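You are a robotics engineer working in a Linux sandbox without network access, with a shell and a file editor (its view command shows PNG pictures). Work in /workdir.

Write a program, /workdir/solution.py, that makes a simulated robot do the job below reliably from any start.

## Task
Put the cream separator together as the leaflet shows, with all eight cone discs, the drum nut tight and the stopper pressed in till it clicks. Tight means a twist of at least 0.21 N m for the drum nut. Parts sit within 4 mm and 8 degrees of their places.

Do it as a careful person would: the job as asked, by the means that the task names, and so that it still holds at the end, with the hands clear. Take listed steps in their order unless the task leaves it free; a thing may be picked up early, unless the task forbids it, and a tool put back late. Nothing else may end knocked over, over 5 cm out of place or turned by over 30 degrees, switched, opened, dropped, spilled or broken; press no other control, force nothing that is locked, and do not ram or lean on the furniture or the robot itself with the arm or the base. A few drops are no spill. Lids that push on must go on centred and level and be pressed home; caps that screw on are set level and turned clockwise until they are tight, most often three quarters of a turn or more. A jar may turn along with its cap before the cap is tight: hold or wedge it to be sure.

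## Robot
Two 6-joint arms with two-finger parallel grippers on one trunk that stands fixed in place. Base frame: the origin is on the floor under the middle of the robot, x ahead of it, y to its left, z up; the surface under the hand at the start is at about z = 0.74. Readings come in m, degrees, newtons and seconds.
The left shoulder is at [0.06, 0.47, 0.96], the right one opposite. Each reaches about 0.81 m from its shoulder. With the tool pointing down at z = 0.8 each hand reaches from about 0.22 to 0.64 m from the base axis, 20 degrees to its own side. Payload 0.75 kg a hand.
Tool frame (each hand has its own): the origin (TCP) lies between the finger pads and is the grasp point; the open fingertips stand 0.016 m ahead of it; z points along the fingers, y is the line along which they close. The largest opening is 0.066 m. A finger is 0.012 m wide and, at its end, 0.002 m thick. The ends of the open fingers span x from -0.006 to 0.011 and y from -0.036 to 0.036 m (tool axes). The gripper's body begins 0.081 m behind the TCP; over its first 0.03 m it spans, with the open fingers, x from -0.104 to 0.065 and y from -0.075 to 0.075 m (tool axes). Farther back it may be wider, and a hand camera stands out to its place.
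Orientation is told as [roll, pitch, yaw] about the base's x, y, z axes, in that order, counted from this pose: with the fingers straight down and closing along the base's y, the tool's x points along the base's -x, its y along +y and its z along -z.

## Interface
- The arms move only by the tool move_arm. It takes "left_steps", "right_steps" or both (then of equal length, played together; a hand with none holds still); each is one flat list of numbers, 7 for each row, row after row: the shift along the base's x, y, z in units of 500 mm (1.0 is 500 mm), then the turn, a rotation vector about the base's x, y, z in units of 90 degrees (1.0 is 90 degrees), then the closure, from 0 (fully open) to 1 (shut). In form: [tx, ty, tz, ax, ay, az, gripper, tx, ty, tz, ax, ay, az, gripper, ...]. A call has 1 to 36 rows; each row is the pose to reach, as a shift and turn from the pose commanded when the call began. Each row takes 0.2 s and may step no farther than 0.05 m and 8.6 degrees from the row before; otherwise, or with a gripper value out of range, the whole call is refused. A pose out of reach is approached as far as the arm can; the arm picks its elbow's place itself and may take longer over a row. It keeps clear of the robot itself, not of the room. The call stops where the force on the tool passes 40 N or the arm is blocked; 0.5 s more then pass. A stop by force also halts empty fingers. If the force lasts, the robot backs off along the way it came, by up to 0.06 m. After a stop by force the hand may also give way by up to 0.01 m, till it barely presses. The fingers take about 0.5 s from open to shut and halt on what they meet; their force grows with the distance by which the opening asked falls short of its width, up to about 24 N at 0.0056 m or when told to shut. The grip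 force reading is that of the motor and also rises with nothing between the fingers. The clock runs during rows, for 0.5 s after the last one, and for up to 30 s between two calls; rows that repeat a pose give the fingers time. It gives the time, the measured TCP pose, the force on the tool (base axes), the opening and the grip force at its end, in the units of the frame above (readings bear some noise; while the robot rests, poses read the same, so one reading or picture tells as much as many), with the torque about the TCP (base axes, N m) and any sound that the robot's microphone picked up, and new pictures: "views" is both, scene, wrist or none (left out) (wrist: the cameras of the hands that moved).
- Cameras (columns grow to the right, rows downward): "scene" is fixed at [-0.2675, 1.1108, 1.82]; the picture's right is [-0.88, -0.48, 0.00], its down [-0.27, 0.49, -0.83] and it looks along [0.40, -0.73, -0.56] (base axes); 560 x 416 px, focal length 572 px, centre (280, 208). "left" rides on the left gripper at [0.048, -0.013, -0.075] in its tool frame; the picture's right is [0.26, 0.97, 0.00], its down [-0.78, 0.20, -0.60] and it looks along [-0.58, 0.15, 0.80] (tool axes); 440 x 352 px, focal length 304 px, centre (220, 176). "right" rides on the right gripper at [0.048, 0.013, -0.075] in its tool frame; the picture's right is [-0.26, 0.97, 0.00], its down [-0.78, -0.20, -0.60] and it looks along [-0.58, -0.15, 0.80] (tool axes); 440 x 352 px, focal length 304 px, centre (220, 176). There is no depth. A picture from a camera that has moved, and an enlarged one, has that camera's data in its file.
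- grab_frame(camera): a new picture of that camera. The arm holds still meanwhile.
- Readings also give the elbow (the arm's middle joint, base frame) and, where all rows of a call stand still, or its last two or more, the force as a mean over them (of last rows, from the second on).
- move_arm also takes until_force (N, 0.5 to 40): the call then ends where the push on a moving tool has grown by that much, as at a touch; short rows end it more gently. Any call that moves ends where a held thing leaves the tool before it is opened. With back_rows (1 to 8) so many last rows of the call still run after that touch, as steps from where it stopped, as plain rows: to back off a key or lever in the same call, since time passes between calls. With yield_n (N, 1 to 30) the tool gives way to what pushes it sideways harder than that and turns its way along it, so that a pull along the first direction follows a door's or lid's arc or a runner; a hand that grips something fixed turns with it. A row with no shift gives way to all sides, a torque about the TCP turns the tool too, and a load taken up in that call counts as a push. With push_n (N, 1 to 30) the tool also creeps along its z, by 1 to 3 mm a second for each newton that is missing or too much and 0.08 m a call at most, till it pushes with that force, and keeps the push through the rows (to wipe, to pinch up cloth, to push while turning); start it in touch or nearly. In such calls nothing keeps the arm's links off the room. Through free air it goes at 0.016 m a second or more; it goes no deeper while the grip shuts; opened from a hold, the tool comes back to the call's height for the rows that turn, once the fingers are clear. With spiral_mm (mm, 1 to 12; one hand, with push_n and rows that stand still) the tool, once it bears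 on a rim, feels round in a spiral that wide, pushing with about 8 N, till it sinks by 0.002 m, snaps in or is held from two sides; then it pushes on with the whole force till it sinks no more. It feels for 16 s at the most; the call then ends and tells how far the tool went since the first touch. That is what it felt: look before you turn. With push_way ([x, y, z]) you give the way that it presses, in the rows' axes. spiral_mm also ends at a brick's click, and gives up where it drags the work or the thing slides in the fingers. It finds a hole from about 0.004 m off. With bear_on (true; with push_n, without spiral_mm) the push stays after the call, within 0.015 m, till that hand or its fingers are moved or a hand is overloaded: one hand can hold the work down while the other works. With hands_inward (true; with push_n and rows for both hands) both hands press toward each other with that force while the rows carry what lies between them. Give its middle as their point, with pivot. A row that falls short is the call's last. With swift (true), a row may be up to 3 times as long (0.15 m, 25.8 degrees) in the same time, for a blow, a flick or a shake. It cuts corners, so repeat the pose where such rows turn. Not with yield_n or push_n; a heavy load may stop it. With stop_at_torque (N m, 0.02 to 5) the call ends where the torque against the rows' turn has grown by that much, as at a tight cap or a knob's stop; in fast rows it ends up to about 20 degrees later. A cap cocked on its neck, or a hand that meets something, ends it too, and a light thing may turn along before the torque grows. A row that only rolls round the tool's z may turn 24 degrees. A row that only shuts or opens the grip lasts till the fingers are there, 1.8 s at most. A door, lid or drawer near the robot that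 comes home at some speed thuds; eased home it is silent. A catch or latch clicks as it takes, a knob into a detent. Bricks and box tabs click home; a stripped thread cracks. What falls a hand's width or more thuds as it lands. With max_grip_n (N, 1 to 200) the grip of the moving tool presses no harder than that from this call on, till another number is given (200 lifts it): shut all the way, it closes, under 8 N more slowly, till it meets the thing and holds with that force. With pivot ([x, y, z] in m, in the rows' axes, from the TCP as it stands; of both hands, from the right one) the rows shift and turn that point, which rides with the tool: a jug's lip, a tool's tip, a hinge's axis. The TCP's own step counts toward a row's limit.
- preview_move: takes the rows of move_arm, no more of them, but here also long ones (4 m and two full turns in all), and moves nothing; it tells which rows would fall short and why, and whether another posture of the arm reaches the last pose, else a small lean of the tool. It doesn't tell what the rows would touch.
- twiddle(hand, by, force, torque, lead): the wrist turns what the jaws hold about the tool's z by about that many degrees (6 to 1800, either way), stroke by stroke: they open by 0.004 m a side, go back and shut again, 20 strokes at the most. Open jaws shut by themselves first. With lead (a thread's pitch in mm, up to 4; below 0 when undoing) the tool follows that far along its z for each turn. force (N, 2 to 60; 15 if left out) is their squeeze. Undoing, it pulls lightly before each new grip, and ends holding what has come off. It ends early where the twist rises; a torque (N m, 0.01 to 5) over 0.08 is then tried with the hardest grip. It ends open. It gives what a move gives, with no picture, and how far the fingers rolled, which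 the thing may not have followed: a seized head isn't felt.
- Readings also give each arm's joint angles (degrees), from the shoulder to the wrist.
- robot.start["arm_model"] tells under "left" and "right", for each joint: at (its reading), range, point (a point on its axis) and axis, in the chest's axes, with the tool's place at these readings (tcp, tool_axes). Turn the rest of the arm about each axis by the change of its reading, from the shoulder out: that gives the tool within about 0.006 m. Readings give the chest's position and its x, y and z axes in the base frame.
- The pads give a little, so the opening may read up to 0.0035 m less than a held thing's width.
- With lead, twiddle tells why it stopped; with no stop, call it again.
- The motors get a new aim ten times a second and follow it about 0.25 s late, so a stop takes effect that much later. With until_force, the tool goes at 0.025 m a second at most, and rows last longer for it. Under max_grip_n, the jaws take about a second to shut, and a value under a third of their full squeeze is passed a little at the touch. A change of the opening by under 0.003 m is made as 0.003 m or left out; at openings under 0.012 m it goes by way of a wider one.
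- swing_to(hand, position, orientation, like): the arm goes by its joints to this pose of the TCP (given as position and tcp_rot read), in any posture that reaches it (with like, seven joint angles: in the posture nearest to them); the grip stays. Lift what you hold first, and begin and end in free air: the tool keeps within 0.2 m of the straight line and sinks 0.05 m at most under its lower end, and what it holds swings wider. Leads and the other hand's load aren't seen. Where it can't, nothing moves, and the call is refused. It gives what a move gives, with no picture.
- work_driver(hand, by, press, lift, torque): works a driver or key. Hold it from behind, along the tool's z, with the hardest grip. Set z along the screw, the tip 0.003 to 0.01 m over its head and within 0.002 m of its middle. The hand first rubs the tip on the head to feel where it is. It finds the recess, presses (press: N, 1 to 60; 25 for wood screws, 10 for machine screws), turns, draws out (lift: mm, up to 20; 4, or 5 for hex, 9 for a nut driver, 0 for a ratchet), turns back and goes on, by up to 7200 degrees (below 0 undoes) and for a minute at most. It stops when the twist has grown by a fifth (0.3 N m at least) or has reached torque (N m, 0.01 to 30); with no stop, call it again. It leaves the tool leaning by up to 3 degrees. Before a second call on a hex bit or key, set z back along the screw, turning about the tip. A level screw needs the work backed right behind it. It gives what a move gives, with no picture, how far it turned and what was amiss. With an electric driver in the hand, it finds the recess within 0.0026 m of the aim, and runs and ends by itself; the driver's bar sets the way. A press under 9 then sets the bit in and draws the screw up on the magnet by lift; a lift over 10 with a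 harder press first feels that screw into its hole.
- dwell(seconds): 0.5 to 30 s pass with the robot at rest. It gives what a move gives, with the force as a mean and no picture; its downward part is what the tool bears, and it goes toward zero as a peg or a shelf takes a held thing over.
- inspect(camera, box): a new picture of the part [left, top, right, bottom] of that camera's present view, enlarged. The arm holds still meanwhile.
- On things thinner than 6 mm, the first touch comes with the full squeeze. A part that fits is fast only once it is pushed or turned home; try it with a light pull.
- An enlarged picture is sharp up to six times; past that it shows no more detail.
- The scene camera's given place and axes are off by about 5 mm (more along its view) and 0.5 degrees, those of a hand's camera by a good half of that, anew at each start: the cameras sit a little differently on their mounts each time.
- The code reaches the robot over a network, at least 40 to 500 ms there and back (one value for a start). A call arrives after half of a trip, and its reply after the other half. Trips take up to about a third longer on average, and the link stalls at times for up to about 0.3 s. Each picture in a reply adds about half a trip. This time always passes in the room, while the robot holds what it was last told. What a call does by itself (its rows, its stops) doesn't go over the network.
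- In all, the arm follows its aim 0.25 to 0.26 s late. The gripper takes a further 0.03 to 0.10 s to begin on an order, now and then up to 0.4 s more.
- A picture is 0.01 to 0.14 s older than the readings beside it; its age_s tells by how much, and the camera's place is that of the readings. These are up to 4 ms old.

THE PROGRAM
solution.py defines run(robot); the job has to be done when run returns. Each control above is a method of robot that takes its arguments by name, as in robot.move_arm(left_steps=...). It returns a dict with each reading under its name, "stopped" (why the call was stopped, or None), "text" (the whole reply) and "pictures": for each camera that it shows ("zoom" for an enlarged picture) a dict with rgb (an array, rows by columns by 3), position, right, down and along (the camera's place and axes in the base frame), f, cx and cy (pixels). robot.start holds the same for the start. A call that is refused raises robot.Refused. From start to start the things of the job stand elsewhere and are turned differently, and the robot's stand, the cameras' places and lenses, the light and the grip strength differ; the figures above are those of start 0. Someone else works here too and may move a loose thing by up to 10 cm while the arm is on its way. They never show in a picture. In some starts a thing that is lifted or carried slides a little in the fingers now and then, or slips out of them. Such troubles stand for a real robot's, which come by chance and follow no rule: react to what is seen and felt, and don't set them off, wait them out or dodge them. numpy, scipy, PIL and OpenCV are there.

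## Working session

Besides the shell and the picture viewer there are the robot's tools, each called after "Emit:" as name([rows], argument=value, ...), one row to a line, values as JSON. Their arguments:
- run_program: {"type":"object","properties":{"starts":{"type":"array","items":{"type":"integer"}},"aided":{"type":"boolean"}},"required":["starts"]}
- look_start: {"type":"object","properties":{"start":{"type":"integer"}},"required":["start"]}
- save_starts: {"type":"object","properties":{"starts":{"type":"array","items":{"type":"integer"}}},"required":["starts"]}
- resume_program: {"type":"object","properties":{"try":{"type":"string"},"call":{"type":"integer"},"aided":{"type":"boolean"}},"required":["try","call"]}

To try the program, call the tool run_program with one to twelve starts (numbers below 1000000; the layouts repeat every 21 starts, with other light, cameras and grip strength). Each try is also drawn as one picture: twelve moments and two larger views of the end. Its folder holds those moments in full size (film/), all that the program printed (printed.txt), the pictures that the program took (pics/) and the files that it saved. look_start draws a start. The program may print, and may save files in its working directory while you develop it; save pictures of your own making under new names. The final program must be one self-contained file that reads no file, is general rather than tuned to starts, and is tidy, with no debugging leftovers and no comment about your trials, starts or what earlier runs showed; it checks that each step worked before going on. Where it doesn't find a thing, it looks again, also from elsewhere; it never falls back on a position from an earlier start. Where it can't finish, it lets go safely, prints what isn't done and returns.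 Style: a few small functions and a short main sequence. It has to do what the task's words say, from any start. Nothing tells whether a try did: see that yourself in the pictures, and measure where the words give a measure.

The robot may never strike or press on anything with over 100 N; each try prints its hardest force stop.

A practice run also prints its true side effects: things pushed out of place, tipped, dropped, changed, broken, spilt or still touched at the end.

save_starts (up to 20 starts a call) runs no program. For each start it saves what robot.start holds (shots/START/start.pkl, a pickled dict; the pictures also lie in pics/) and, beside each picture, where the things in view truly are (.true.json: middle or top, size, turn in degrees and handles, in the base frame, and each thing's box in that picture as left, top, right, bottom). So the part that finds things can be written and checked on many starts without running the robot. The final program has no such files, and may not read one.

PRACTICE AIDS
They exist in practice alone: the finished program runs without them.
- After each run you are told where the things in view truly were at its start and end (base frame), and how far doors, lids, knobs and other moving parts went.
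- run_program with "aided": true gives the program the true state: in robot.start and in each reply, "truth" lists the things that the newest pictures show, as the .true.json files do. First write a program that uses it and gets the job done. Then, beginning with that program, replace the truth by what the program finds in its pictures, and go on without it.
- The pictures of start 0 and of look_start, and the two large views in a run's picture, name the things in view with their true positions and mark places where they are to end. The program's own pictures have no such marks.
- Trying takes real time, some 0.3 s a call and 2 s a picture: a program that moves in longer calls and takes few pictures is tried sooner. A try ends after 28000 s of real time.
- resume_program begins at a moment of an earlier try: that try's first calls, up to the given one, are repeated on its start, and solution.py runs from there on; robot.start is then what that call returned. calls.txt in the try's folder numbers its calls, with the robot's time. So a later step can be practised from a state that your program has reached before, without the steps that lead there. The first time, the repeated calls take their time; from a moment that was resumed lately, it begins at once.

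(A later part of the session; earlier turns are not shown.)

```bash
cd /workdir; cat src/d_parts.py src/e_vision.py
```

```text
# ---------------------------------------------------------------- the parts

@dataclass(eq=False)
class Kind:
    """A turned part. Lengths are in mm from the middle of its foot."""
    profile: list       # (radius, height) from the foot over the top inwards
    rims: list = ()     # the corners of the profile that show best from above
    paint: tuple = ()   # a place (radius, height) and the range of hue, saturation and brightness there
    grip: tuple = ()    # where the pads go (radius, height), how far over their tips, and the width there
    rest: float = 0     # height of the foot over the table where it is kept
    stand: str = None   # what it is kept on
    rods: list = ()     # straight edges and pipes: (start, end, radius)

    def __post_init__(self):
        self.profile, self.grip, self.rest = np.array(self.profile) * MM, np.array(self.grip) * MM, self.rest * MM
        self.shell = np.vstack([self.profile[1::-1] - [MM, 0], self.profile])
        self.rods = [(np.array(a) * MM, np.array(b) * MM, radius * MM) for a, b, radius in self.rods]
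        self.radius, self.height = self.profile.max(axis=0)
        slopes = unit(np.diff(self.profile, axis=0))
        sharp = np.concatenate([[True], (slopes[1:] * slopes[:-1]).sum(axis=1) < 0.87, [True]])
        self.corners = self.profile[sharp & (self.profile[:, 0] > MM)]
        self.skin = np.vstack([circle(radius, height, int(900 * radius) + 3)
                               for a, b in zip(self.profile, self.profile[1:])
                               for radius, height in np.linspace(a, b, int(np.linalg.norm(b - a) / (9 * MM)) + 2)]
                              + [dotted(a, b, 24)[0] + radius * side for a, b, radius in self.rods for side in (Y, Z, -Y)])


def circle(radius, height, count):
    angles = np.arange(count) * 2 * np.pi / count
    return np.column_stack([radius * np.cos(angles), radius * np.sin(angles), np.full(count, height)])


def dotted(start, end, most=12):
    count = int(np.clip(np.linalg.norm(end - start) / (3 * MM), 1, most))
    return start + np.outer((np.arange(count) + 0.5) / count, end - start), np.tile((end - start) / count, (count, 1))


def line(points, radius=0):
    return [(a, b, radius) for a, b in zip(points, points[1:])]


def oblong(length, width, height):
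    return line([(x * length / 2, y * width / 2, height) for x, y in ((1, 1), (-1, 1), (-1, -1), (1, -1), (1, 1))])


RED, ORANGE = ((-20, 18), (0.5, 1), (0.1, 1)), ((15, 42), (0.5, 1), (0.4, 1))
YELLOW, BLUE = ((36, 64), (0.45, 1), (0.2, 1)), ((-160, -115), (0.35, 1), (0.1, 1))
PALE, BLACK = ((-180, 180), (0, 0.3), (0.3, 1)), ((-180, 180), (0, 1), (0, 0.35))
CRANK = line([(50, 0, 78), (85, 0, 78)], 12.6) + line([(83, 0, 19), (135, 0, 19)], 8.3)

KINDS = {
    "housing": Kind([(58, 12), (47, 21), (47, 86), (57, 100), (57, 114), (48, 114), (48, 124), (45.7, 124),
                     (45.7, 105), (18.2, 105), (18.2, 110), (0, 110)], [4, 6, 7], (52, 114, RED),
                    rods=oblong(139, 159, 9) + CRANK),
    "bowl": Kind([(54, 0), (54, 10), (75.8, 30), (84.5, 45), (87.6, 60), (89.2, 75), (91.5, 88.3), (87.5, 88.3),
                  (84, 60), (72, 31), (50, 14), (9, 14), (9, 29.5), (6.5, 29.5), (6.5, 0)], [6, 7], (89.5, 88.3, PALE),
                 grip=(88, 76, 12, 3)),
    "skim milk spout": Kind([(54, 0), (54, 72), (49, 72), (49, 79), (46.5, 79), (46.5, 62), (24.6, 62), (24.6, 60)],
                            [1, 4, 6], (51, 72, PALE), grip=(50.2, 71, 6, 7.5),
                            rods=line([(56, 0, 59.4), (100, 0, 52), (122, 0, 34)], 7)),
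    "cream spout": Kind([(54, 0), (54, 25.5), (49, 25.5), (49, 32.7), (46.6, 32.7), (46.6, 16.5), (20.4, 16.5),
                         (20.4, 14.5)], [1, 4, 6], (51, 25.5, YELLOW), grip=(50.2, 25, 5.5, 7.5),
                        rods=line([(56, 0, 17.2), (85, 0, 15.2), (103, 0, 9.2)], 7)),
    "float chamber": Kind([(54, 0), (54, 33.8), (49.3, 33.8), (49.3, 41.1), (46.5, 41.1), (46.5, 12.6), (33.6, 12.6),
                           (33.6, 14.3), (31.3, 14.3), (31.3, 12.6), (2.7, 12.6)], [1, 4, 8], (20, 12.6, PALE),
                          grip=(50.2, 29, 8, 7.5)),
    "drum base": Kind([(39, 0), (39, 19), (36.6, 19), (36.6, 8), (17.7, 8), (10.1, 21), (6.9, 21), (6.9, 94), (5.9, 95),
                       (4.7, 95), (4.7, 60)], [1, 2, 4, 9], (26, 8, PALE), grip=(0, 75, 12, 13.8)),
    "drum hood": Kind([(34.5, 0), (34.5, 37.1), (18.8, 56), (18.8, 75), (7.7, 75), (7.7, 72)], [1, 3, 4],
                      (13, 75, PALE), grip=(0, 67, 8, 37.6)),
    "cone disc": Kind([(29, 0), (29, 1.6), (15, 17.5), (11.5, 17.5), (11.5, 16)], [1, 3], (22, 9.6, PALE),
                      grip=(0, 0.8, 6, 58), rest=22, stand="peg"),
    "disc carrier": Kind([(29, 0), (29, 1.6), (15, 17.5), (9.9, 17.5), (9.9, 57), (8.9, 58), (7.4, 58), (7.4, 30)],
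                         [1, 4, 6], (22, 9.6, PALE), grip=(0, 44, 12, 19.8)),
    "necked disc": Kind([(29, 0), (29, 1.6), (14, 17.4), (14, 37.8), (11.5, 37.8), (11.5, 17)], [1, 3, 4],
                        (22, 9, BLUE), grip=(0, 30, 8, 28)),
    "sealing ring": Kind([(35, 0), (35, 4), (31, 4), (31, 0)], [1, 2], (33, 4, RED), grip=(33, 2, 3.5, 4),
                         rest=12, stand="bar"),
    "float": Kind([(27, 0), (27, 17), (0, 18)], [1], (15, 18, ORANGE), grip=(0, 11, 7, 54)),
    "stopper": Kind([(5.9, 0), (5.9, 83), (11.7, 83), (11.7, 100), (0, 100)], [3], (5, 100, BLACK),
                    grip=(0, 91, 8, 23.4), rest=4.7, stand="block"),
    "drum nut": Kind([(15.6, 0), (15.6, 11.4), (7, 11.4), (7, 0)], [1, 2], (11, 11.4, YELLOW), grip=(0, 7, 5, 31.2)),
    "peg": Kind([(9.4, 12), (9.4, 42.4), (0, 42.4)], [1]),
    "block": Kind([(34, 0), (34, 34), (6.5, 34)]),
    "bar": Kind([(1, 0), (1, 1)], rods=oblong(90, 24, 12)),
}


def hidden(points, eye, profile):
    """Which points a turned surface hides from the eye."""
    ray, length = unit(eye - points), np.linalg.norm(eye - points, axis=1, keepdims=True)
    (radius, height), (widening, rise) = profile[:-1].T, np.diff(profile, axis=0).T
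    rise = np.where(np.abs(rise) < 1e-6, 1e-6, rise)
    wall, slope = radius + widening / rise * (points[:, 2:] - height), widening / rise * ray[:, 2:]
    a = (ray[:, :2] ** 2).sum(axis=1, keepdims=True) - slope ** 2 + 1e-12
    b = (points[:, :2] * ray[:, :2]).sum(axis=1, keepdims=True) - wall * slope
    root = b * b - a * ((points[:, :2] ** 2).sum(axis=1, keepdims=True) - wall ** 2)
    hit = np.zeros(len(points), bool)
    for sign in (1, -1):
        way = (sign * np.sqrt(np.abs(root)) - b) / a
        part = (points[:, 2:] + way * ray[:, 2:] - height) / rise
        hit |= ((root > 0) & (way > 0.6 * MM) & (way < length) & (part >= 0) & (part <= 1)).any(axis=1)
    return hit


def turned_edges(kind, eye):
    """Points on the rims and the silhouette, each with the step along its edge."""
    edges = []
    for radius, height in kind.corners:
        points = circle(radius, height, int(250 * np.sqrt(radius)))
        edges.append((points, np.cross(Z, points) * 2 * np.pi / len(points)))
    for (r0, z0), (r1, z1) in zip(kind.profile, kind.profile[1:]):
        cosine = (r0 + (r1 - r0) * (eye[2] - z0) / (z1 - z0)) / np.hypot(*eye[:2]) if abs(z1 - z0) > 3 * MM else 1
        for sign in (1, -1) if abs(cosine) < 0.95 else ():
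            side = heading(bearing(eye) + sign * np.arccos(cosine))
            edges.append(dotted(r0 * side + z0 * Z, r1 * side + z1 * Z))
    return edges


def rod_edges(rods, eye):
    edges = []
    for start, end, radius in rods:
        side = radius * unit(np.cross(end - start, eye - start))
        edges += [dotted(start + sign * side, end + sign * side) for sign in ((1, -1) if radius else (1,))]
    return edges


class Thing:
    """A part and what is known of its pose, which is told in the tool's frame while an arm holds it."""

    def __init__(self, name, pose, belief):
        self.name, self.kind, self.belief = name, KINDS.get(name), belief
        self.slots, self.base, self.holder, self.stand = belief.add(np.zeros(6)), pose, None, None
        self.rods = []

    def suppose(self, pose, shift, spin=(0.2, 0.2, 5), holder=None):
        """Starts afresh from a guess that may be off by shift (mm) and spin (degrees)."""
        self.base, self.holder = pose, holder
        self.belief.forget(self.slots, np.concatenate([np.multiply(shift, MM), np.multiply(spin, DEG)]))

    def doubt(self, shift, spin=(0, 0, 0)):
        """Allows for its having moved by shift (mm) and spin (degrees)."""
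        self.belief.cov[self.slots, self.slots] += np.concatenate([np.multiply(shift, MM), np.multiply(spin, DEG)]) ** 2

    def local(self):
        change = self.belief.mean[self.slots]
        return nudged(self.base, change[:3], change[3:])

    def pose(self):
        return self.holder.tool() @ self.local() if self.holder else self.local()

    def place(self):
        return self.pose()[:3, 3]

    def yaw(self):
        return bearing(self.pose()[:3, 0])

    def level(self):
        """The height of its foot over the table."""
        return self.place()[2] - TABLE

    def jacobian(self):
        if self.holder:
            return self.holder.jacobian(self.place(), self.slots)
        return np.eye(len(self.belief.mean))[self.slots]

    def skin(self):
        return apply(self.pose(), self.kind.skin)

    def edges(self, eye):
        return (turned_edges(self.kind, eye) if self.kind else []) + rod_edges(self.rods, eye)

    def hides(self, points, eye):
        back = inverse(self.pose())
        points, eye = apply(back, points), apply(back, eye)
        ray, middle = unit(eye - points), self.kind.height / 2 * Z
        near = np.linalg.norm(np.cross(middle - points, ray), axis=1) < np.hypot(self.kind.radius, middle[2])
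        if near.any():
            near[near] = hidden(points[near], eye, self.kind.shell)
        return near


# ---------------------------------------------------------------- seeing

NEARBY = np.array([[0, 0], [1.5, 0], [-1.5, 0], [0, 1.5], [0, -1.5]])


def finger_section(gap, side, height):
    """The corners of a finger's cross-section at this height over its tip, in the tool's frame."""
    inner, outer = gap / 2, gap / 2 + 2.5 * MM + 0.425 * height
    return np.array([[x, side * y, 15.5 * MM - height] for y in (inner, outer)
                     for x in (8.4 * MM + 0.205 * height, -1.3 * MM - 0.356 * height)])


def finger_rods(gap, side):
    near, far = np.array([8.43, side * 2.49, 15.5]), np.array([-1.26, side * 0.13, 15.5])
    up_near, up_far, across = np.array([0.205, side * 0.425, -1]), np.array([-0.356, side * 0.097, -1]), 9.69 * X
    lines = ((near + 1.5 * up_near, near + 22 * up_near), (far + 0.15 * across, far + 0.85 * across),
             (far + 2 * up_far, far + 30 * up_far))
    return [(a * MM + side * gap / 2 * Y, b * MM + side * gap / 2 * Y, 0) for a, b in lines]


def sample(image, pixels):
    pixels = pixels.astype(np.float32).reshape(len(pixels), -1, 2)
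    return cv2.remap(image, pixels[..., 0], pixels[..., 1], cv2.INTER_LINEAR, borderMode=cv2.BORDER_REPLICATE)


def edge_field(image):
    """Edge direction as the doubled angle, of a length that nears 1 on clear edges."""
    dx, dy = cv2.Sobel(image, -1, 1, 0, scale=1 / 8), cv2.Sobel(image, -1, 0, 1, scale=1 / 8)
    field = np.dstack([(dx * dx - dy * dy).sum(axis=2), 2 * (dx * dy).sum(axis=2)])
    return field / (np.linalg.norm(field, axis=2, keepdims=True) + 40)


class View:
    """A hand camera's picture, with the arm's readings."""

    def __init__(self, arm, picture):
        self.arm, self.joints, self.rgb = arm, arm.joints, picture["rgb"]
        self.focal, self.centre = picture["f"], np.array([picture["cx"], picture["cy"]]) - 0.5
        self.image = cv2.GaussianBlur(16 * np.sqrt(self.rgb.astype(np.float32)), (0, 0), 0.7)
        self.field = edge_field(self.image)
        self.free = np.zeros(self.rgb.shape[:2], np.uint8)
        self.free[3:-3, 3:-3] = 1
        for side in (1, -1):
            corners = np.vstack([finger_section(arm.gap, side, height * MM) for height in (0, 50, 72)])
            hull = cv2.convexHull(self.project(corners, arm.camera_in_tool()).astype(np.int32))
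            cv2.fillConvexPoly(self.free, hull, 0)
            cv2.polylines(self.free, [hull], True, 0, int(self.focal / 30))

    def camera(self):
        return self.arm.tool(self.joints) @ self.arm.camera_in_tool()

    def project(self, points, camera):
        seen = apply(inverse(camera), points)
        return self.centre + self.focal * seen[:, :2] / np.maximum(seen[:, 2:], 1e-3)

    def jacobian(self, point):
        """How a frame that rides with the camera at this point moves with the state."""
        result = self.arm.jacobian(point, self.arm.mount, self.joints)
        lever = point - self.camera()[:3, 3]
        result[:3, self.arm.mount] += np.cross(result[3:, self.arm.mount].T, lever).T
        return result

    def faces(self, thing):
        """Whether any of a thing can be in the picture."""
        camera = self.camera()
        points = apply(inverse(camera) @ thing.pose(), thing.kind.skin[::7])
        return np.any(np.all(self.focal * np.abs(points[:, :2]) < points[:, 2:] * self.centre, axis=1))

    def shows(self, points, others):
        camera = self.camera()
        shown = sample(self.free, self.project(points, camera).clip(-1, 1000))[:, 0] > 0
        for other in others:
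            if other.kind and shown.any():
                shown[shown] = ~other.hides(points[shown], camera[:3, 3])
        return shown

    def outline(self, thing, others, edges=None):
        """The visible points of a thing's edges and their steps, in the room's frame."""
        pose = thing.pose()
        edges = (edges or thing.edges)(apply(inverse(pose), self.camera()[:3, 3]))
        points, steps = (np.vstack(column) for column in zip(*edges))
        points, steps = apply(pose, points), steps @ pose[:3, :3].T
        shown = self.shows(points, {thing, *others})
        return points[shown], steps[shown]

    def normals(self, points, steps, camera):
        """Pixels, the edges' normals there, and the length in pixels that each point stands for."""
        pixels = self.project(points, camera)
        along = (self.project(points + 0.01 * steps, camera) - pixels) * 100
        return pixels, unit(along)[:, ::-1] * [1, -1], np.linalg.norm(along, axis=1)

    def agreement(self, pixels, normals, shifts=np.zeros((1, 2))):
        """How well the picture's edges run along these, for each point and each shift."""
        field = sample(self.field, pixels[:, None] + shifts)
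        return field[..., 0] * (normals[:, :1] ** 2 - normals[:, 1:] ** 2) + field[..., 1] * 2 * normals.prod(1)[:, None]

    def nearest_edges(self, pixels, normals, reach):
        """Signed distance along each normal to the likeliest edge, and whether there is one."""
        offsets = np.arange(-reach - 1, reach + 1.01, 0.5)
        line = pixels[:, None] + offsets[:, None] * normals[:, None]
        aside = 1.2 * normals[:, None, ::-1] * [1, -1]
        colours = sum(sample(self.image, line + sign * aside) for sign in (-1, 0, 1)) / 3
        slope, offsets = np.linalg.norm(colours[:, 2:] - colours[:, :-2], axis=2), offsets[2:-2]
        before, here, after = slope[:, :-2], slope[:, 1:-1], slope[:, 2:]
        merit = ((here >= after) & (here > before)) * np.minimum(here, 25) * np.exp(-1.4 * (offsets / reach) ** 2)
        best = np.arange(len(pixels)), merit.argmax(axis=1)
        between = 0.25 * (before - after)[best] / np.minimum((before - 2 * here + after)[best], -1e-6)
        return offsets[best[1]] + between.clip(-0.5, 0.5), (here[best] > 5) & (merit[best] > 0)

    def painted(self, thing, others):
        """The share of a thing's sample places that have its colour."""
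        radius, height, ranges = thing.kind.paint
        points = apply(thing.pose(), circle(radius * MM, (height + 0.2) * MM, 24))
        points = points[self.shows(points, {thing, *others})]
        if not len(points):
            return 0.5
        colours = sample(self.rgb, self.project(points, self.camera())).astype(np.float32) / 255
        colours = cv2.cvtColor(colours, cv2.COLOR_RGB2HSV)[:, 0]
        colours[:, 0] = wrap(colours[:, 0], 360)
        low, high = np.transpose(ranges)
        return np.all((colours >= low) & (colours <= high), axis=1).mean()


class Fit:
    """A thing's outline drawn onto the edges of a view. Its support tells how much of the outline found an edge."""

    def __init__(self, view, thing, others):
        view.arm.visit(view.joints)
        self.view, self.thing, self.camera, self.origin = view, thing, view.camera(), thing.place()
        self.points, self.steps = view.outline(thing, others)
        self.support, self.size, self.surprise, self.change = 0.0, 0.0, 0.0, np.zeros(6)
        if len(self.points) < 16:
            return
        self.jacobian = thing.jacobian() - view.jacobian(self.origin)
        sight = self.points.mean(axis=0) - self.camera[:3, 3]
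        noise = np.diag([(0.1 * MM) ** 2 + 0.0006 ** 2 * (sight @ sight)] * 3 + [(0.3 * DEG) ** 2] * 3)
        noise[:3, :3] += np.outer(sight, sight) * 0.003 ** 2
        self.prior = self.jacobian @ thing.belief.cov @ self.jacobian.T + noise
        self.size = np.minimum(view.normals(self.points, self.steps, self.camera)[2], 4).sum()
        self.slide()
        for reach in (5, 3, 3, 2, 2):
            pixels, normals, weights, slopes = self.linearised()
            gaps, found = view.nearest_edges(pixels, normals, reach)
            self.improve(slopes, gaps, weights * found / (1 + (gaps / (0.3 * reach)) ** 2) ** 2, 0.3 * reach)
        self.support = np.average(view.agreement(pixels, normals)[:, 0] * found / (1 + gaps ** 4), weights=weights)
        self.surprise = self.change @ np.linalg.solve(self.prior, self.change)

    def linearised(self):
        spin = turn(self.change[3:])
        levers = (self.points - self.origin) @ spin.T
        points = self.origin + self.change[:3] + levers
        pixels, normals, lengths = self.view.normals(points, self.steps @ spin.T, self.camera)
        seen = apply(inverse(self.camera), points)
        slopes = np.column_stack([normals, -(normals * seen[:, :2]).sum(axis=1) / seen[:, 2]])
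        slopes = self.view.focal / seen[:, 2:] * slopes @ self.camera[:3, :3].T
        return pixels, normals, np.minimum(lengths / 4, 1), np.hstack([slopes, np.cross(levers, slopes)])

    def slide(self):
        """Shifts the outline as a whole to where it agrees best with the picture."""
        pixels, normals, weights, slopes = self.linearised()
        doubt = np.sqrt(np.einsum("ij,jk,ik->i", slopes, self.prior, slopes).max())
        reach = np.clip(3 * doubt, 3, 45)
        shifts = np.array(list(itertools.product(np.linspace(-reach, reach, 2 * int(reach / 1.3) + 1), repeat=2)))
        merit = weights @ self.view.agreement(pixels, normals, shifts) * (1 - 0.15 * (shifts ** 2).sum(1) / reach ** 2)
        self.improve(slopes, normals @ shifts[merit.argmax()], weights, 1.5)

    def improve(self, slopes, gaps, weights, scatter):
        weighted, firmness = slopes.T * weights / scatter ** 2, np.linalg.inv(self.prior)
        self.posterior = np.linalg.inv(weighted @ slopes + firmness)
        self.change = self.change + self.posterior @ (weighted @ gaps - firmness @ self.change)

    def accept(self):
        self.thing.belief.update(self.jacobian, self.prior, self.change, self.posterior)


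@functools.cache
def peaks(view, kind, foot, count=20, cell=2 * MM):
    """Places on the table where the picture shows this kind's rims, each with its score."""
    camera = view.camera()
    size = 400
    corner = camera[:2, 3] + 0.25 * camera[:2, 2] - size * cell / 2
    score = np.zeros((size, size), np.float32)
    for radius, height in kind.profile[kind.rims]:
        plane = camera[:3, :3].T @ np.column_stack([cell * X, cell * Y, [*corner, foot + height] - camera[:3, 3]])
        lens = np.array([[view.focal, 0, view.centre[0]], [0, view.focal, view.centre[1]], Z]) @ plane
        image, free = (cv2.warpPerspective(layer, lens, (size, size), flags=cv2.INTER_LINEAR | cv2.WARP_INVERSE_MAP)
                       for layer in (view.image, view.free))
        field = edge_field(image) * free[..., None]
        span = int(radius / cell) + 2
        dy, dx = np.mgrid[-span:span + 1, -span:span + 1]
        ring, angle = np.clip(1.2 - np.abs(np.hypot(dx, dy) - radius / cell), 0, 1), 2 * np.arctan2(dy, dx)
        for layer, wave in ((field[..., 0], np.cos(angle)), (field[..., 1], np.sin(angle))):
            score += cv2.filter2D(layer, -1, ring * wave / ring.sum() / len(kind.rims))
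    rows, columns = np.nonzero((score == cv2.dilate(score, np.ones((9, 9)))) & (score > 0.15))
    best = np.argsort(-score[rows, columns])[:count]
    return [(score[rows[i], columns[i]], np.array([*corner + cell * np.array([columns[i], rows[i]]), foot])) for i in best]
```

```bash
cd /workdir; cat src/f_plan.py src/g_bench.py
```

```text
# ---------------------------------------------------------------- keeping clear

def solid(corners):
    """A convex body: its corners and the planes that bound it."""
    return corners, np.unique(ConvexHull(corners).equations.round(6), axis=0)


def brick(*spans):
    return solid(np.array(list(itertools.product(*spans))) * MM)


@functools.cache
def fingers(gap):
    return [solid(np.vstack([finger_section(gap, side, height * MM) for height in span]))
            for span in ((0, 12), (12, 50, 92)) for side in (1, -1)]


HAND = [brick((-25, 25), (-75, 75), (-100, -76)), brick((20, 68), (-30, 30), (-100, -65)),
        brick((-106, -20), (-30, 30), (-145, -95)), brick((-32, 32), (-35, 35), (-235, -95))]
PLATFORM = np.array([[x, y, 0.84] for x in (0.177, 0.15, 0.12, 0.09) for y in np.arange(-0.9, 0.9, 0.015)])


def distances(bodies, points):
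    return np.array([(planes[:, :3] @ points.T + planes[:, 3:]).max(axis=0).min(initial=0.1) for _, planes in bodies])


def room(arm, joints, gap, points, load=(), own=np.zeros((0, 3))):
    """How far the fingers and their load, and how far hand and forearm are from the points and the table."""
    _, places, tool = chain(joints + arm.belief.mean[arm.zero], arm.shoulder)
    points = apply(inverse(tool), np.vstack([points, own]))
    foreign = np.arange(len(points)) < len(points) - len(own)
    sizes = np.einsum("ij,ij->i", points, points)
    tips = distances(fingers(round(gap, 3)), points[foreign & (sizes < 0.11 ** 2)])
    tips = np.concatenate([tips, distances(load, points[sizes < 0.22 ** 2])])
    floor = [apply(tool, corners)[:, 2].min() - TABLE - 10 * MM for corners, _ in HAND]
    body = np.minimum(distances(HAND, points[(sizes < 0.27 ** 2) & (points[:, 2] < -0.03)]), floor)
    wrist, elbow = apply(inverse(tool), places[[3, 2]])
    far = points[points[:, 2] < -0.08] - wrist
    along = np.clip(far @ (elbow - wrist) / 0.3 ** 2, 0, 1)
    forearm = np.linalg.norm(far - np.outer(along, elbow - wrist), axis=1).min(initial=0.2) - 0.05
    return tips, np.append(body, forearm)


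def strain(joints):
    """A cost that grows towards the joints' limits."""
    slack = np.minimum(joints - LOWEST, HIGHEST - joints)
    return np.sum((3 * DEG / (slack + 2 * DEG)) ** 2) + 0.1 * joints[3] ** 2 if slack.min() > 0 else np.inf


def crowding(tips, body):
    """A cost that grows as the hand nears things."""
    if tips.min() < -1 * MM or body.min() < 3 * MM:
        return np.inf
    return np.sum((3 * MM / (tips + 3 * MM)) ** 2) + np.sum((12 * MM / body) ** 2)


def route(arm, goal, points, load=()):
    """Rows to the goal that keep clear: the lowest way over everything."""
    def space(joints):
        return min(part.min() for part in room(arm, joints, arm.gap, points, load))

    ends = [(arm.tool(joints)[:3, 3], space(joints) - 4 * MM) for joints in (arm.joints, goal)]

    def shortfall(joints):
        here = arm.tool(joints)[:3, 3]
        needed = min(28 * MM, *(gap + 0.2 * np.linalg.norm(here - end) for end, gap in ends))
        return max(needed - space(joints), needed + TABLE - here[2], 0)

    best, least = None, np.inf
    for level in [0, *np.arange(min(end[2] for end, _ in ends) + 0.04, 1.3, 0.04)]:
        stops = [arm.joints] + [arm.raised(end, level) for end in (arm.joints, goal) if arm.tool(end)[2, 3] < level]
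        rows = [row for start, end in zip(stops, stops[1:] + [goal]) for row in arm.sweep(start, end)]
        worst = max(shortfall(row) for row in rows) + np.any(np.array(stops[1:] + [goal]) > HIGHEST + 3 * DEG)
        if worst < least:
            best, least = rows, worst
        if least == 0:
            break
    return best


# ---------------------------------------------------------------- choosing a hold

TILTS = np.arange(-40, 51, 10) * DEG
AZIMUTHS = np.arange(0, 360, 12) * DEG
TIP, PAD = 15.5 * MM, 3.5 * MM


def hand_on(kind, tilt, side, azimuth):
    """The tool's pose from the foot of a part that it holds; side tells which wall a pinch takes."""
    radius, height, depth, _ = kind.grip
    return (frame(rotation=turn(azimuth * Z)) @ frame((0, side * radius, height), pointing(0, tilt))
            @ frame((-PAD, 0, depth - TIP)))


def opening(kind):
    return min(kind.grip[3] + 16 * MM, FULL_GAP)


def hold_costs(arm, kind, foot, lift, points):
    """The cost of each hold (tilt, side, azimuth) on a part that has its foot there and is lifted off that place."""
    costs = np.full((len(TILTS), 2, len(AZIMUTHS)), np.inf)
    own = foot + kind.skin[np.hypot(*kind.skin[:, :2].T) < kind.radius + MM]
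    points = points[np.linalg.norm(points - foot, axis=1) < 0.55]
    for (i, tilt), (j, side), (k, azimuth) in itertools.product(
            enumerate(TILTS), enumerate((1, -1) if kind.grip[0] else (1,)), enumerate(AZIMUTHS)):
        pose = frame(foot) @ hand_on(kind, tilt, side, azimuth)
        if within_limits(solve(pose, arm.shoulder) + [0, 0, 8 * DEG, 0, 0, 0]):
            low, high = arm.joints_for(pose), arm.joints_for(nudged(pose, lift * Z))
            cost = max(strain(low), strain(high)) + 0.4 * tilt ** 2 + 0.02 * low[5] ** 2
            if cost < np.inf:
                costs[i, j, k] = cost + crowding(*room(arm, low, opening(kind), points, own=own))
    return costs


def best_hold(taking, putting, yaw=None, new_yaw=None):
    """The least cost of taking and putting, with its tilt, side and both azimuths. A pipe turns with the hand."""
    total = taking[..., :, None] + putting[..., None, :]
    if yaw is not None:
        at_pipe = np.abs(wrap(AZIMUTHS + np.array([[90], [-90]]) * DEG - yaw)) < 30 * DEG
        astray = np.abs(wrap(AZIMUTHS - AZIMUTHS[:, None] - new_yaw + yaw)) > AZIMUTHS[1] * 0.51
        total = np.where(at_pipe[..., None] | astray, np.inf, total)
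    i, j, take, put = np.unravel_index(total.argmin(), total.shape)
    return total.min(), TILTS[i], (1, -1)[j], AZIMUTHS[take], AZIMUTHS[put]


# ---------------------------------------------------------------- the bench

SURVEY = {"right": [(70, 0.24, -15), (44, 0.24, -15), (18, 0.24, -15), (-8, 0.24, -15), (-34, 0.24, -15),
                    (-28, 0.5, 0), (-6, 0.5, 0), (16, 0.5, 0), (38, 0.5, 0), (60, 0.5, 0),
                    (45, 0.57, 30, 150), (20, 0.57, 30, 150), (-5, 0.57, 30, 150)],
          "left": [(-15, 0.24, -15), (-42, 0.24, -15), (-70, 0.24, -15), (-70, 0.5, 0), (-50, 0.5, 0), (-30, 0.5, 0),
                   (-10, 0.5, 0), (-25, 0.55, 30, -150), (-50, 0.55, 30, -150)]}
PARKED = {"right": (-30, 0.25, 0), "left": (20, 0.25, 0)}
LOOSE = ["bowl", "skim milk spout", "cream spout", "float chamber", "drum base", "drum hood", "sealing ring",
         "disc carrier", "necked disc", *["cone disc"] * 8, "float", "stopper", "drum nut"]


def posture(arm, waist, radius, tilt, roll=0):
    """Joint readings with the tool well over the table, at a radius from the shoulder."""
    position = arm.shoulder + radius * heading(waist * DEG) + 0.07 * Z
    return solve(frame(position, pointing(waist * DEG, tilt * DEG)), arm.shoulder) + [0, 0, 0, 0, 0, roll * DEG]


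class Bench:
    """The two arms and what they know of the table."""

    def __init__(self, robot):
        self.belief = Filter()
        self.right, self.left = self.arms = [Arm(robot, name, self.belief) for name in ("right", "left")]
        self.things, self.stack = [], []

    def named(self, name):
        return [thing for thing in self.things if thing.name == name and thing not in self.stack]

    def points(self, without=None):
        skins = [thing.skin() for thing in self.things if thing is not without and not thing.holder]
        return np.vstack([PLATFORM, *skins])

    def go(self, arm, goal):
        """Takes an arm to these joint readings, with the other one out of its way."""
        other = self.left if arm is self.right else self.right
        parked = posture(other, *PARKED[other.name])
        for mover, joints in ((other, parked), (arm, goal)):
            if mover is arm or np.abs(mover.joints - joints).max() > 15 * DEG:
                load = [solid(apply(thing.local(), thing.kind.skin[::3])) for thing in self.things
                        if thing.holder is mover]
                mover.play(route(mover, joints, self.points(), load))

    def picture(self, arm):
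        arm.play([arm.joints], views="wrist")
        return View(arm, arm.reply["pictures"][arm.name])

    def measure(self, view, thing, least=0.4):
        """Fits a thing in a view and learns from the fit if it is a good one."""
        fit = Fit(view, thing, self.things)
        fit.good = fit.support > least and fit.surprise < 40
        if fit.good:
            fit.accept()
        return fit

    def look(self, arm, thing):
        """Takes a picture, brings all that stands in it up to date, and returns the fit of this thing."""
        view = self.picture(arm)
        for other in self.things:
            if other is not thing and other.kind.rims and not other.holder and view.faces(other):
                self.measure(view, other, 0.5)
        return self.measure(view, thing)

    def calibrate(self, arm, views):
        """Finds how the camera sits on the hand from where it shows the fingers."""
        still = np.median([view.rgb for view in views], axis=0).astype(np.uint8)
        view = View(arm, dict(arm.reply["pictures"][arm.name], rgb=still))
        view.free[3:-3, 3:-3] = 1
        for side in (1, -1, 1, -1):
            finger = Thing("finger", np.eye(4), self.belief)
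            finger.holder, finger.rods = arm, finger_rods(arm.gap, side)
            self.measure(view, finger)

    def tour(self, arm):
        views = []
        for stop in SURVEY[arm.name]:
            self.go(arm, posture(arm, *stop))
            views.append(self.picture(arm))
        return views

    def survey(self):
        views = []
        for arm in self.arms:
            views += self.tour(arm)
            self.calibrate(arm, [view for view in views if view.arm is arm])
        for name in ["housing"] + LOOSE:
            thing = Thing(name, np.eye(4), self.belief)
            if not self.find(thing, views):
                raise Trouble(f"the {name} was not found")
        self.stack = self.named("housing")

    def viewpoints(self, point):
        """Clear postures that show a point from above, each as unlike the ones before it as may be."""
        arm = min(self.arms, key=lambda one: np.linalg.norm(point - one.shoulder))
        points, options, chosen = self.points(), [], []
        for tilt, azimuth, distance in itertools.product((-20, 0, 25), AZIMUTHS[::2], (0.26, 0.34, 0.44)):
            rotation = pointing(azimuth, tilt * DEG)
            sight = rotation @ unit(np.array([-0.4, -0.12 * arm.side, 0.9]))
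            joints = arm.joints_for(frame(point - distance * sight - rotation @ arm.lens[:3, 3], rotation))
            if strain(joints) < 0.5 and min(part.min() for part in room(arm, joints, FULL_GAP, points)) > 30 * MM:
                options.append((3 * distance + sight[2] + 0.1 * np.abs(joints - arm.joints).sum(), sight, joints))
        while options:
            _, sight, joints = min(options, key=lambda option: option[0])
            options = [option for option in options if option[1] @ sight < np.cos(22 * DEG)]
            yield arm, joints

    def views_of(self, point, count):
        views = []
        for arm, joints in itertools.islice(self.viewpoints(point), count):
            arm.grip(FULL_GAP)
            self.go(arm, joints)
            views.append(self.picture(arm))
        return views

    def search(self, thing):
        """Looks for a thing that is not where it was: round about first, then all over the table."""
        views = self.views_of(np.append(thing.place()[:2], TABLE), 3)
        for arm in (None, *self.arms):
            views += self.tour(arm) if arm else []
            if self.find(thing, views):
                return
        raise Trouble(f"the {thing.name} was not found")

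    def guesses(self, thing, views, count=5):
        """Distinct free places where the views may show a thing, the likeliest first."""
        found, chosen = [], []
        taken = [(other.place()[:2], other.kind.radius) for other in self.things if other.kind.paint]
        for view in views:
            for score, place in peaks(view, thing.kind, TABLE + thing.kind.rest):
                if all(np.hypot(*(place[:2] - at)) > radius + thing.kind.radius - 10 * MM for at, radius in taken):
                    thing.base = frame(place)
                    found.append((score * (0.3 + view.painted(thing, ())), place, view))
        for _, place, view in sorted(found, key=lambda guess: -guess[0]):
            if len(chosen) < count and all(np.linalg.norm(place - other) > 15 * MM for other, _ in chosen):
                chosen.append((place, view))
        return chosen

    def likeness(self, thing, place, view, views):
        """How well all views bear out that a thing stands at the place where one of them seems to show it."""
        thing.suppose(frame(place), (4, 4, 0.5))
        fits = [Fit(other, thing, self.things) for other in views if other.faces(thing)]
        support = sum(fit.support * fit.size for fit in fits) / (sum(fit.size for fit in fits) + 30)
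        return support * (0.5 + 0.5 * view.painted(thing, self.things))

    def find(self, thing, views):
        """Searches the views for a thing on the table and, if it is there, adds it to what is known."""
        self.things = [other for other in self.things if other not in (thing, thing.stand)]
        thing.suppose(np.eye(4), (0, 0, 0))
        thing.rods, thing.stand = [], None
        rated = [(self.likeness(thing, *guess, views), *guess) for guess in self.guesses(thing, views)]
        likeness, place, first = max(rated, key=lambda guess: guess[0], default=(0, None, None))
        if likeness < 0.3:
            return False
        thing.suppose(frame(place), (20, 20, 0.5))
        views = sorted((view for view in views if view.faces(thing)), key=lambda view: view is not first)
        for view in views:
            self.measure(view, thing, 0.35)
        self.things.append(thing)
        if thing.kind.stand:
            thing.stand = Thing(thing.kind.stand, np.eye(4), self.belief)
            thing.stand.suppose(frame([*thing.place()[:2], TABLE]), (1.5, 1.5, 0.5))
            self.things.append(thing.stand)
        for part in (thing, thing.stand):
            if part and part.kind.rods:
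                self.orient(part, views)
        return True

    def orient(self, thing, views):
        """Finds how a thing with straight edges or a pipe is turned."""
        def merit(yaw):
            thing.base, total = frame(place, turn(yaw * Z)), 0
            for view in views:
                points, steps = view.outline(thing, (), functools.partial(rod_edges, thing.kind.rods))
                if len(points):
                    pixels, normals, lengths = view.normals(points, steps, view.camera())
                    total += lengths @ (view.agreement(pixels, normals, NEARBY).max(axis=1) - 0.3)
            return total

        place, thing.rods = thing.place(), thing.kind.rods
        thing.suppose(frame(place), (0, 0, 0))
        thing.suppose(frame(place, turn(max(np.arange(0, 360, 3) * DEG, key=merit) * Z)), (1, 1, 0.3), (0.2, 0.2, 3))
        for view in views:
            self.measure(view, thing, 0.35)
```

```bash
cd /workdir; cat src/h_work.py; cat dev/wrap.py dev/r1.py dev/mk.sh
```

```text
# ---------------------------------------------------------------- handling

@dataclass
class Place:
    """Where a part is to go: onto the axis of another. Heights are those of the part's foot over the table."""
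    anchor: Thing
    seat: float
    top: float              # of what it has to clear on the way there
    release: float = None   # where it is let go, if the fingers cannot follow it to its seat
    yaw: float = None       # of its pipe
    twist: float = 0        # by how much the hand has to turn it there

    def at(self, level):
        pose = self.anchor.pose()
        return pose[:3, 3] + pose[:3, 2] * (TABLE + level - pose[2, 3])


@dataclass
class Hold:
    """How an arm takes a part to a place."""
    cost: float
    tilt: float
    side: int
    taking: float
    putting: float
    arm: Arm
    place: Place


HOVER, STAGE = 22 * MM, 12 * MM
PECKS = [0 * X] * 2 + [radius * MM * heading(2.4 * i) for i, radius in enumerate(np.linspace(1, 3, 12))]


def headroom(kind):
    """How far over its grip the hand has its fingertips well clear of a part."""
    return kind.height - kind.grip[1] + kind.grip[2] + HOVER


def costs_at(bench, thing, place):
    """For each arm, the costs of the holds on a thing at a place."""
    low, points = place.release or place.seat, bench.points(without=thing)
    lift = max(place.top + HOVER - low, headroom(thing.kind))
    costs = {arm: hold_costs(arm, thing.kind, place.at(low), lift, points) for arm in bench.arms}
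    return {arm: np.max([np.roll(cost, shift, axis=2) for shift in range(round(place.twist / AZIMUTHS[1]) + 1)], axis=0)
            for arm, cost in costs.items()}


def either_arm(taking, putting, yaw, place):
    holds = [Hold(*best_hold(taking[arm], putting[arm], yaw, place.yaw), arm, place) for arm in taking]
    return min(holds, key=lambda hold: hold.cost)


def resting_places(bench, thing, count=4):
    """Free places to put a thing down, within the best reach of the arms."""
    def awkward(point):
        reach = [np.hypot(*(point - arm.shoulder)[:2]) for arm in bench.arms]
        return max(reach) if thing.place()[1] > bench.stack[0].place()[1] else abs(reach[0] - 0.42)

    if thing.kind.stand:
        taken = [other.stand for other in bench.things if other is not thing]
        stands = [stand for stand in bench.named(thing.kind.stand) if stand not in taken]
        return [Place(stand, thing.kind.rest, max(stand.kind.height, thing.kind.rest))
                for stand in sorted(stands, key=lambda stand: awkward(stand.place()))[:count]]
    points, spots = bench.points(without=thing)[::3, :2], []
    width = np.hypot(*thing.kind.skin[:, :2].T).max()
    grid = [np.array([x, y, TABLE]) for x in np.arange(0.28, 0.57, 0.02) for y in np.arange(-0.75, 0.35, 0.02)]
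    free = [(np.linalg.norm(points - spot[:2], axis=1).min() - width, spot) for spot in grid]
    for _, spot in sorted(((awkward(spot) - 2 * min(gap, 0.09), spot) for gap, spot in free if gap > 0.05),
                          key=lambda option: option[0]):
        if len(spots) < count and all(np.linalg.norm(spot - other) > 0.05 for other in spots):
            spots.append(spot)
    return [Place(Thing("spot", frame(spot), bench.belief), 0, 0) for spot in spots]


def plan(bench, thing, place):
    """The best hold for taking a thing to its place or, if there is no good one, to a place on the way there."""
    yaw = None if place.yaw is None else thing.yaw()
    taking, putting = costs_at(bench, thing, Place(thing, thing.level(), 0)), costs_at(bench, thing, place)
    best = either_arm(taking, putting, yaw, place)
    for stop in resting_places(bench, thing) if best.cost > 5 else ():
        resting = costs_at(bench, thing, stop)
        for stop.yaw in [None] if yaw is None else AZIMUTHS:
            hold = either_arm(taking, resting, yaw, dataclasses.replace(stop))
            hold.cost += 3 + either_arm(resting, putting, stop.yaw, place).cost
            best = min(best, hold, key=lambda one: one.cost)
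    if best.cost == np.inf:
        raise Trouble(f"there is no way to take hold of the {thing.name}")
    return best


def take(bench, thing, hold):
    """Grips a thing, lifts it and measures how it sits in the hand."""
    def grasp(height=0.0):
        return frame(thing.place() + height * Z) @ hand_on(kind, hold.tilt, hold.side, hold.taking)

    def check():
        thing.doubt((1.5, 1.5, 0.3))
        if not bench.look(arm, thing).good:
            raise Trouble(f"the {thing.name} is not where it was")

    arm, kind = hold.arm, thing.kind
    arm.grip(FULL_GAP)
    bench.go(arm, arm.joints_for(grasp(headroom(kind))))
    check()
    arm.closure = 1 - opening(kind) / FULL_GAP
    for height in (headroom(kind) - HOVER + 5 * MM, 0):
        arm.straight(grasp(height), step=8 * MM)
        arm.settle(grasp(height), (PAD, 0, TIP), 1 * MM, 2 * MM)
    check()
    arm.settle(grasp(), (PAD, 0, TIP), 1 * MM, 0.8 * MM)
    arm.grip(0)
    if abs(arm.gap - kind.grip[3] + 1.5 * MM) > 3 * MM:
        raise Trouble(f"the fingers missed the {thing.name}")
    thing.suppose(inverse(arm.tool()) @ thing.pose(), (1.5, 1.5, 1.5), (3, 3, 3), arm)
    clear = thing.stand.kind.height - kind.rest if thing.stand else 0
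    thing.stand = None
    arm.rise(arm.tool()[2, 3] + clear + HOVER)
    measure_held(bench, thing)


def measure_held(bench, thing):
    thing.doubt((1.5, 0.3, 1.5), (2, 3, 2))
    if not bench.look(thing.holder, thing).good:
        raise Trouble(f"the {thing.name} does not sit well in the hand")


def tool_for(thing, hold, level, offset=0 * X):
    """The tool's pose that has the held thing upright over its place, with the foot at this level."""
    local = thing.local()
    rotation = hand_on(thing.kind, hold.tilt, hold.side, hold.putting)[:3, :3]
    rotation = turn(np.cross(rotation @ local[:3, 2], Z)) @ rotation
    if hold.place.yaw is not None:
        rotation = turn((hold.place.yaw - bearing(rotation @ local[:3, 0])) * Z) @ rotation
    return frame(hold.place.at(level) + offset - rotation @ local[:3, 3], rotation)


def twist(thing, hold, angle, level, **options):
    """Turns the held thing clockwise about its axis, aiming its foot at a level."""
    path = []
    for _ in range(round(abs(angle) / (4 * DEG))):
        hold.putting -= np.sign(angle) * 4 * DEG
        path.append(hold.arm.joints_for(tool_for(thing, hold, level)))
    hold.arm.play(path, touching=True, **options)


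def lower(bench, thing, hold):
    """Lets a held thing down in short stages. Where it catches, it is lifted a little and tried again just beside."""
    arm, place = hold.arm, hold.place
    goal, level, pecks = place.release or place.seat, place.top + 4 * MM, iter(PECKS)
    offset = next(pecks)
    arm.straight(tool_for(thing, hold, level), step=6 * MM)
    while True:
        arm.settle(tool_for(thing, hold, level, offset), thing.local()[:3, 3], upward=2.5 * MM)
        aim = max(level - STAGE, goal - (1 if place.release else 6) * MM)
        arm.straight(tool_for(thing, hold, aim, offset), step=4 * MM, touching=True)
        if thing.name == "drum base" and thing.level() < place.top - 3 * MM:
            find_key(thing, hold)
        level = thing.level()
        if level < goal + 2 * MM:
            return
        if level > aim + 6 * MM:
            offset, level = next(pecks, None), level + 4 * MM
            if offset is None:
                raise Trouble(f"the {thing.name} does not go into its place")
            arm.straight(tool_for(thing, hold, level, offset), step=4 * MM)
            measure_held(bench, thing)


def find_key(thing, hold):
    """Turns the drum base on the square spindle till it drops."""
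    start, seat = hold.putting, hold.place.seat
    while thing.level() > seat + 4 * MM and start - hold.putting < hold.place.twist:
        twist(thing, hold, 16 * DEG, seat - 2 * MM)
    if thing.level() > seat + 4 * MM:
        twist(thing, hold, hold.putting - start, hold.place.top + 4 * MM)
    else:
        twist(thing, hold, -8 * DEG, seat - 6 * MM)


def let_go(bench, thing, hold):
    arm, place = hold.arm, hold.place
    yaw = thing.yaw()
    arm.grip(min(arm.gap + 10 * MM, FULL_GAP))
    thing.suppose(frame(place.at(place.seat), turn(yaw * Z)), (1, 1, 1.5), (0.7, 0.7, 3))
    thing.stand = place.anchor if place.anchor.name == thing.kind.stand else None
    arm.rise(TABLE + max(place.top, place.seat + thing.kind.height) + 40 * MM)
    arm.grip(FULL_GAP)


def put(bench, thing, hold):
    bench.go(hold.arm, hold.arm.joints_for(tool_for(thing, hold, hold.place.top + HOVER)))
    measure_held(bench, thing)
    lower(bench, thing, hold)
    let_go(bench, thing, hold)
    bench.look(hold.arm, thing)


# ---------------------------------------------------------------- the job

@dataclass
class Step:
    """A step of the leaflet, in mm over the table and degrees from the crank's side."""
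    name: str
    onto: str
    seat: float
    release: float = None
    yaw: float = None
    twist: float = 0


STEPS = [Step("drum base", "housing", 110, twist=96), Step("sealing ring", "drum base", 118, release=132.5),
         Step("disc carrier", "drum base", 118),
         *[Step("cone disc", "drum base", 120.2 + 2.2 * i, release=138) for i in range(8)],
         Step("necked disc", "drum base", 138), Step("drum hood", "drum base", 121),
         Step("drum nut", "drum base", 196, twist=72), Step("skim milk spout", "housing", 114, yaw=128),
         Step("cream spout", "skim milk spout", 186, yaw=-128), Step("float chamber", "cream spout", 211.5),
         Step("float", "float chamber", 224), Step("bowl", "float chamber", 245.3), Step("stopper", "bowl", 255)]


def place_of(bench, step):
    anchor = next(part for part in bench.stack if part.name == step.onto)
    top = max(part.level() + part.kind.height for part in bench.stack)
    yaw = None if step.yaw is None else bench.stack[0].yaw() + step.yaw * DEG
    return Place(anchor, step.seat * MM, top, step.release and step.release * MM, yaw, step.twist * DEG)


def assemble(bench, step):
    place = place_of(bench, step)
    thing = min(bench.named(step.name), key=lambda part: np.linalg.norm(part.place() - bench.right.shoulder))
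    for _ in range(6):
        hold = plan(bench, thing, place)
        try:
            take(bench, thing, hold)
            put(bench, thing, hold)
            if hold.place is place:
                bench.stack.append(thing)
                return
        except Trouble as trouble:
            log('TROUBLE', trouble)
            if hold.arm.closure == 1 and hold.arm.gap > 1 * MM and thing.holder:
                raise
            thing.suppose(thing.pose(), (0, 0, 0))
            hold.arm.grip(FULL_GAP)
            hold.arm.rise(hold.arm.tool()[2, 3] + 0.06)
            bench.search(thing)

# ---- development wrapper
import pickle,time,os,sys,io
np.set_printoptions(precision=2,suppress=True,linewidth=200)
_L=open('log.txt','w');_N=[0];_T0=time.time();_VIEWS=[];_B=[None]
def log(*a): print(f'[{_N[0]}]',*a,file=_L,flush=True)
TN={'necked top disc':'necked disc','milk float':'float','milk tank':'bowl','tank stopper':'stopper'}
class _Robot:
    def __init__(s,r): s.r=r;s.start=r.start;s.Refused=r.Refused
    def __getattr__(s,n):
        f=getattr(s.r,n)
        def g(**k):
            _N[0]+=1
            try: rep=f(**k)
            except Exception as e:
                log('REFUSED',n,e);raise
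            if rep.get('stopped'): log('STOPPED',rep['stopped'])
            for key in rep:
                if 'sound' in key or 'heard' in key: log('SOUND',rep[key])
            if n!='move_arm' and n!='inspect' or any(w in rep['text'] for w in('click','thud','crack','hear','sound')) or 'spiral_mm' in k: log('TEXT',n,' | '.join(l for l in rep['text'].split('\n') if not l.startswith(('left_','right_','chest','time_s'))))
            return rep
        return g
class _P(pickle.Pickler):
    def persistent_id(s,o):
        if isinstance(o,_Robot): return ('robot',)
        if isinstance(o,Kind): return ('kind',[n for n,k in KINDS.items() if k is o][0])
        if isinstance(o,type) and o.__name__ in('Bench','Arm','Thing','Filter','Hold','Step','Place','View','Fit'): return ('cls',o.__name__)
    def reducer_override(s,o):
        if type(o).__name__ in('Bench','Arm','Thing','Filter','Hold','Step','Place','View','Fit'):
            d=dict(o.__dict__)
            if 'reply' in d: d['reply']={k:v for k,v in d['reply'].items() if k!='pictures'}
            return object.__new__,(type(o),),d
        return NotImplemented
def _load(f,robot):
    class U(pickle.Unpickler):
        def persistent_load(s,p): return robot if p[0]=='robot' else KINDS[p[1]] if p[0]=='kind' else globals()[p[1]]
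    return U(open(f,'rb')).load()
def checkpoint(bench,tag,extra=None):
    _P(open(f'ck_{tag}.pkl','wb')).dump((bench,_N[0],extra));log('CHECKPOINT',tag,f'{time.time()-_T0:.0f}s')
def _draw(view,things,scale=2):
    im=cv2.resize(view.rgb[...,::-1],None,fx=scale,fy=scale,interpolation=cv2.INTER_CUBIC).copy()
    for t in things:
        if not t.kind.rims or not view.faces(t): continue
        P,_=view.outline(t,things)
        for u in view.project(P,view.camera())[::2]: cv2.circle(im,tuple(int(x) for x in np.round(((u+.5)*scale-.5)*16)),14,(255,0,255) if t.holder else (0,255,0),-1,cv2.LINE_AA,4)
    return im
def _wrap(cls,name):
    def deco(w):
        f=getattr(cls,name) if cls else globals()[name]
        g=lambda *a,**k: w(f,*a,**k)
        if cls: setattr(cls,name,g)
        else: globals()[name]=g
    return deco
def _tilt(R): return np.array([R[0,2],R[1,2]])/DEG
def _rel(bench,t):
    p=t.pose();return f'{t.name} rel {(p[:3,3]-[*bench.stack[0].place()[:2],TABLE])/MM} lean {_tilt(p)}' if bench.stack else ''
@_wrap(Bench,'measure')
def _(f,b,view,thing,*a,**k):
    fit=f(b,view,thing,*a,**k);_VIEWS.append((thing,fit));return fit
@_wrap(Bench,'look')
def _(f,b,arm,thing,*a,**k):
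    _VIEWS.clear();fit=f(b,arm,thing,*a,**k)
    log('  look',arm.name,f'sup {fit.support:.2f} size {fit.size:.0f} sur {fit.surprise:.0f} ch',fit.change*[1e3,1e3,1e3,57,57,57],_rel(b,thing),'|',' '.join(f'{t.name.split()[-1][:4]}:{x.support:.2f}/{x.size:.0f}/{x.surprise:.0f}' for t,x in _VIEWS[:-1] if x.size>0 and (t in b.stack or not x.good)))
    tr=fit.view.arm.reply.get('truth')
    if tr:
        h=[t for t in tr if t['name']=='housing'];c=[t for t in tr if TN.get(t['name'],t['name'])==thing.name]
        if c:
            t=min(c,key=lambda t:np.linalg.norm(t['centre']-thing.place()));log('     truth',t['centre'],t['foot_top_z'],'yaw',t['yaw'],'tilt',t['tilt'],'est',(thing.place()+thing.pose()[:3,2]*thing.kind.height/2).round(4).tolist())
    if DRAW: cv2.imwrite(f'look_{_N[0]:04d}.jpg',_draw(fit.view,b.things),[1,88])
    return fit
@_wrap(Arm,'settle')
def _(f,arm,pose,point=(0,0,0),*a,**k):
    e=lambda: (apply(arm.tool(),np.array(point))-apply(pose,np.array(point)))/MM
    e0=e();n=_N[0];r=f(arm,pose,point,*a,**k);log('  settle',e0,'->',e(),'rot',turn_between(pose,arm.tool())/DEG,'calls',_N[0]-n,'F',arm.reply[arm.name+'_ft_force']);return r
@_wrap(Arm,'straight')
def _(f,arm,pose,*a,**k):
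    r=f(arm,pose,*a,**k);log('  straight to z',round((pose[2,3]-TABLE)/MM,1),'err',(arm.tool()[:3,3]-pose[:3,3])/MM,'F',arm.reply[arm.name+'_ft_force'],'gap',round(arm.gap/MM,1),_held(arm));return r
@_wrap(Arm,'grip')
def _(f,arm,gap,*a,**k):
    p=arm.tool()[:3,3];r=f(arm,gap,*a,**k);log('  grip',round(gap/MM,1),'->',round(arm.gap/MM,1),arm.reply[arm.name+'_finger_force'],'moved',(arm.tool()[:3,3]-p)/MM);return r
@_wrap(Bench,'go')
def _(f,b,arm,goal,*a,**k):
    t=time.time();r=f(b,arm,goal,*a,**k);log('  go',arm.name,(goal/DEG).round(),'err',(arm.tool()[:3,3]-arm.tool(goal)[:3,3])/MM,f'{time.time()-t:.1f}s');return r
@_wrap(None,'plan')
def _(f,*a,**k):
    t=time.time();h=f(*a,**k);log(' plan',a[1].name,a[1].place().round(3).tolist(),h.arm.name,f'cost {h.cost:.1f} tilt {h.tilt/DEG:.0f} side {h.side} az {h.taking/DEG:.0f} {h.putting/DEG:.0f} to {h.place.anchor.name} {h.place.anchor.place().round(2)} {time.time()-t:.1f}s');return h
def _held(arm):
    return ' '.join(f'foot {t.level()/MM:.1f}' for t in (_B[0].things if _B[0] else []) if t.holder is arm)
@_wrap(None,'twist')
def _(f,thing,hold,*a,**k):
    r=f(thing,hold,*a,**k);arm=hold.arm;log('  twist az',round(hold.putting/DEG),'got',round(bearing(-arm.tool()[:3,0])/DEG),_held(arm),'F',arm.reply[arm.name+'_ft_force'],'M',arm.reply[arm.name+'_moment']);return r
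def devstart(robot):
    robot=_Robot(robot)
    if RESUME:
        bench,_N[0],extra=_load(RESUME,robot)
    else: bench,extra=Bench(robot),None
    _B[0]=bench
    return bench,extra
def run(robot):
    bench,first=devstart(robot)
    if first is None:
        bench.survey();first=0
        for t in bench.things: log(t.name,t.place().round(4).tolist(),round(bearing(t.pose()[:3,0])/DEG))
    for i in range(first,LAST):
        checkpoint(bench,i,i);log('STEP',i,STEPS[i].name)
        assemble(bench,STEPS[i])
    checkpoint(bench,LAST,LAST)
#!/bin/bash
# mk.sh runfile LAST [try tag]
cd /workdir
{ cat src/*.py; echo; echo "DRAW=${DRAW:-True};LAST=$2"; if [ -n "$3" ]; then echo "RESUME='$(ls -d /workdir/runs/$3*)/ck_$4.pkl'"; else echo "RESUME=None"; fi; cat dev/wrap.py dev/$1.py; } > solution.py
python3 -m py_compile solution.py
[ -n "$3" ] && grep -h "CHECKPOINT $4 " runs/$3*/log.txt; ls -d runs/$3* | tail -1
```

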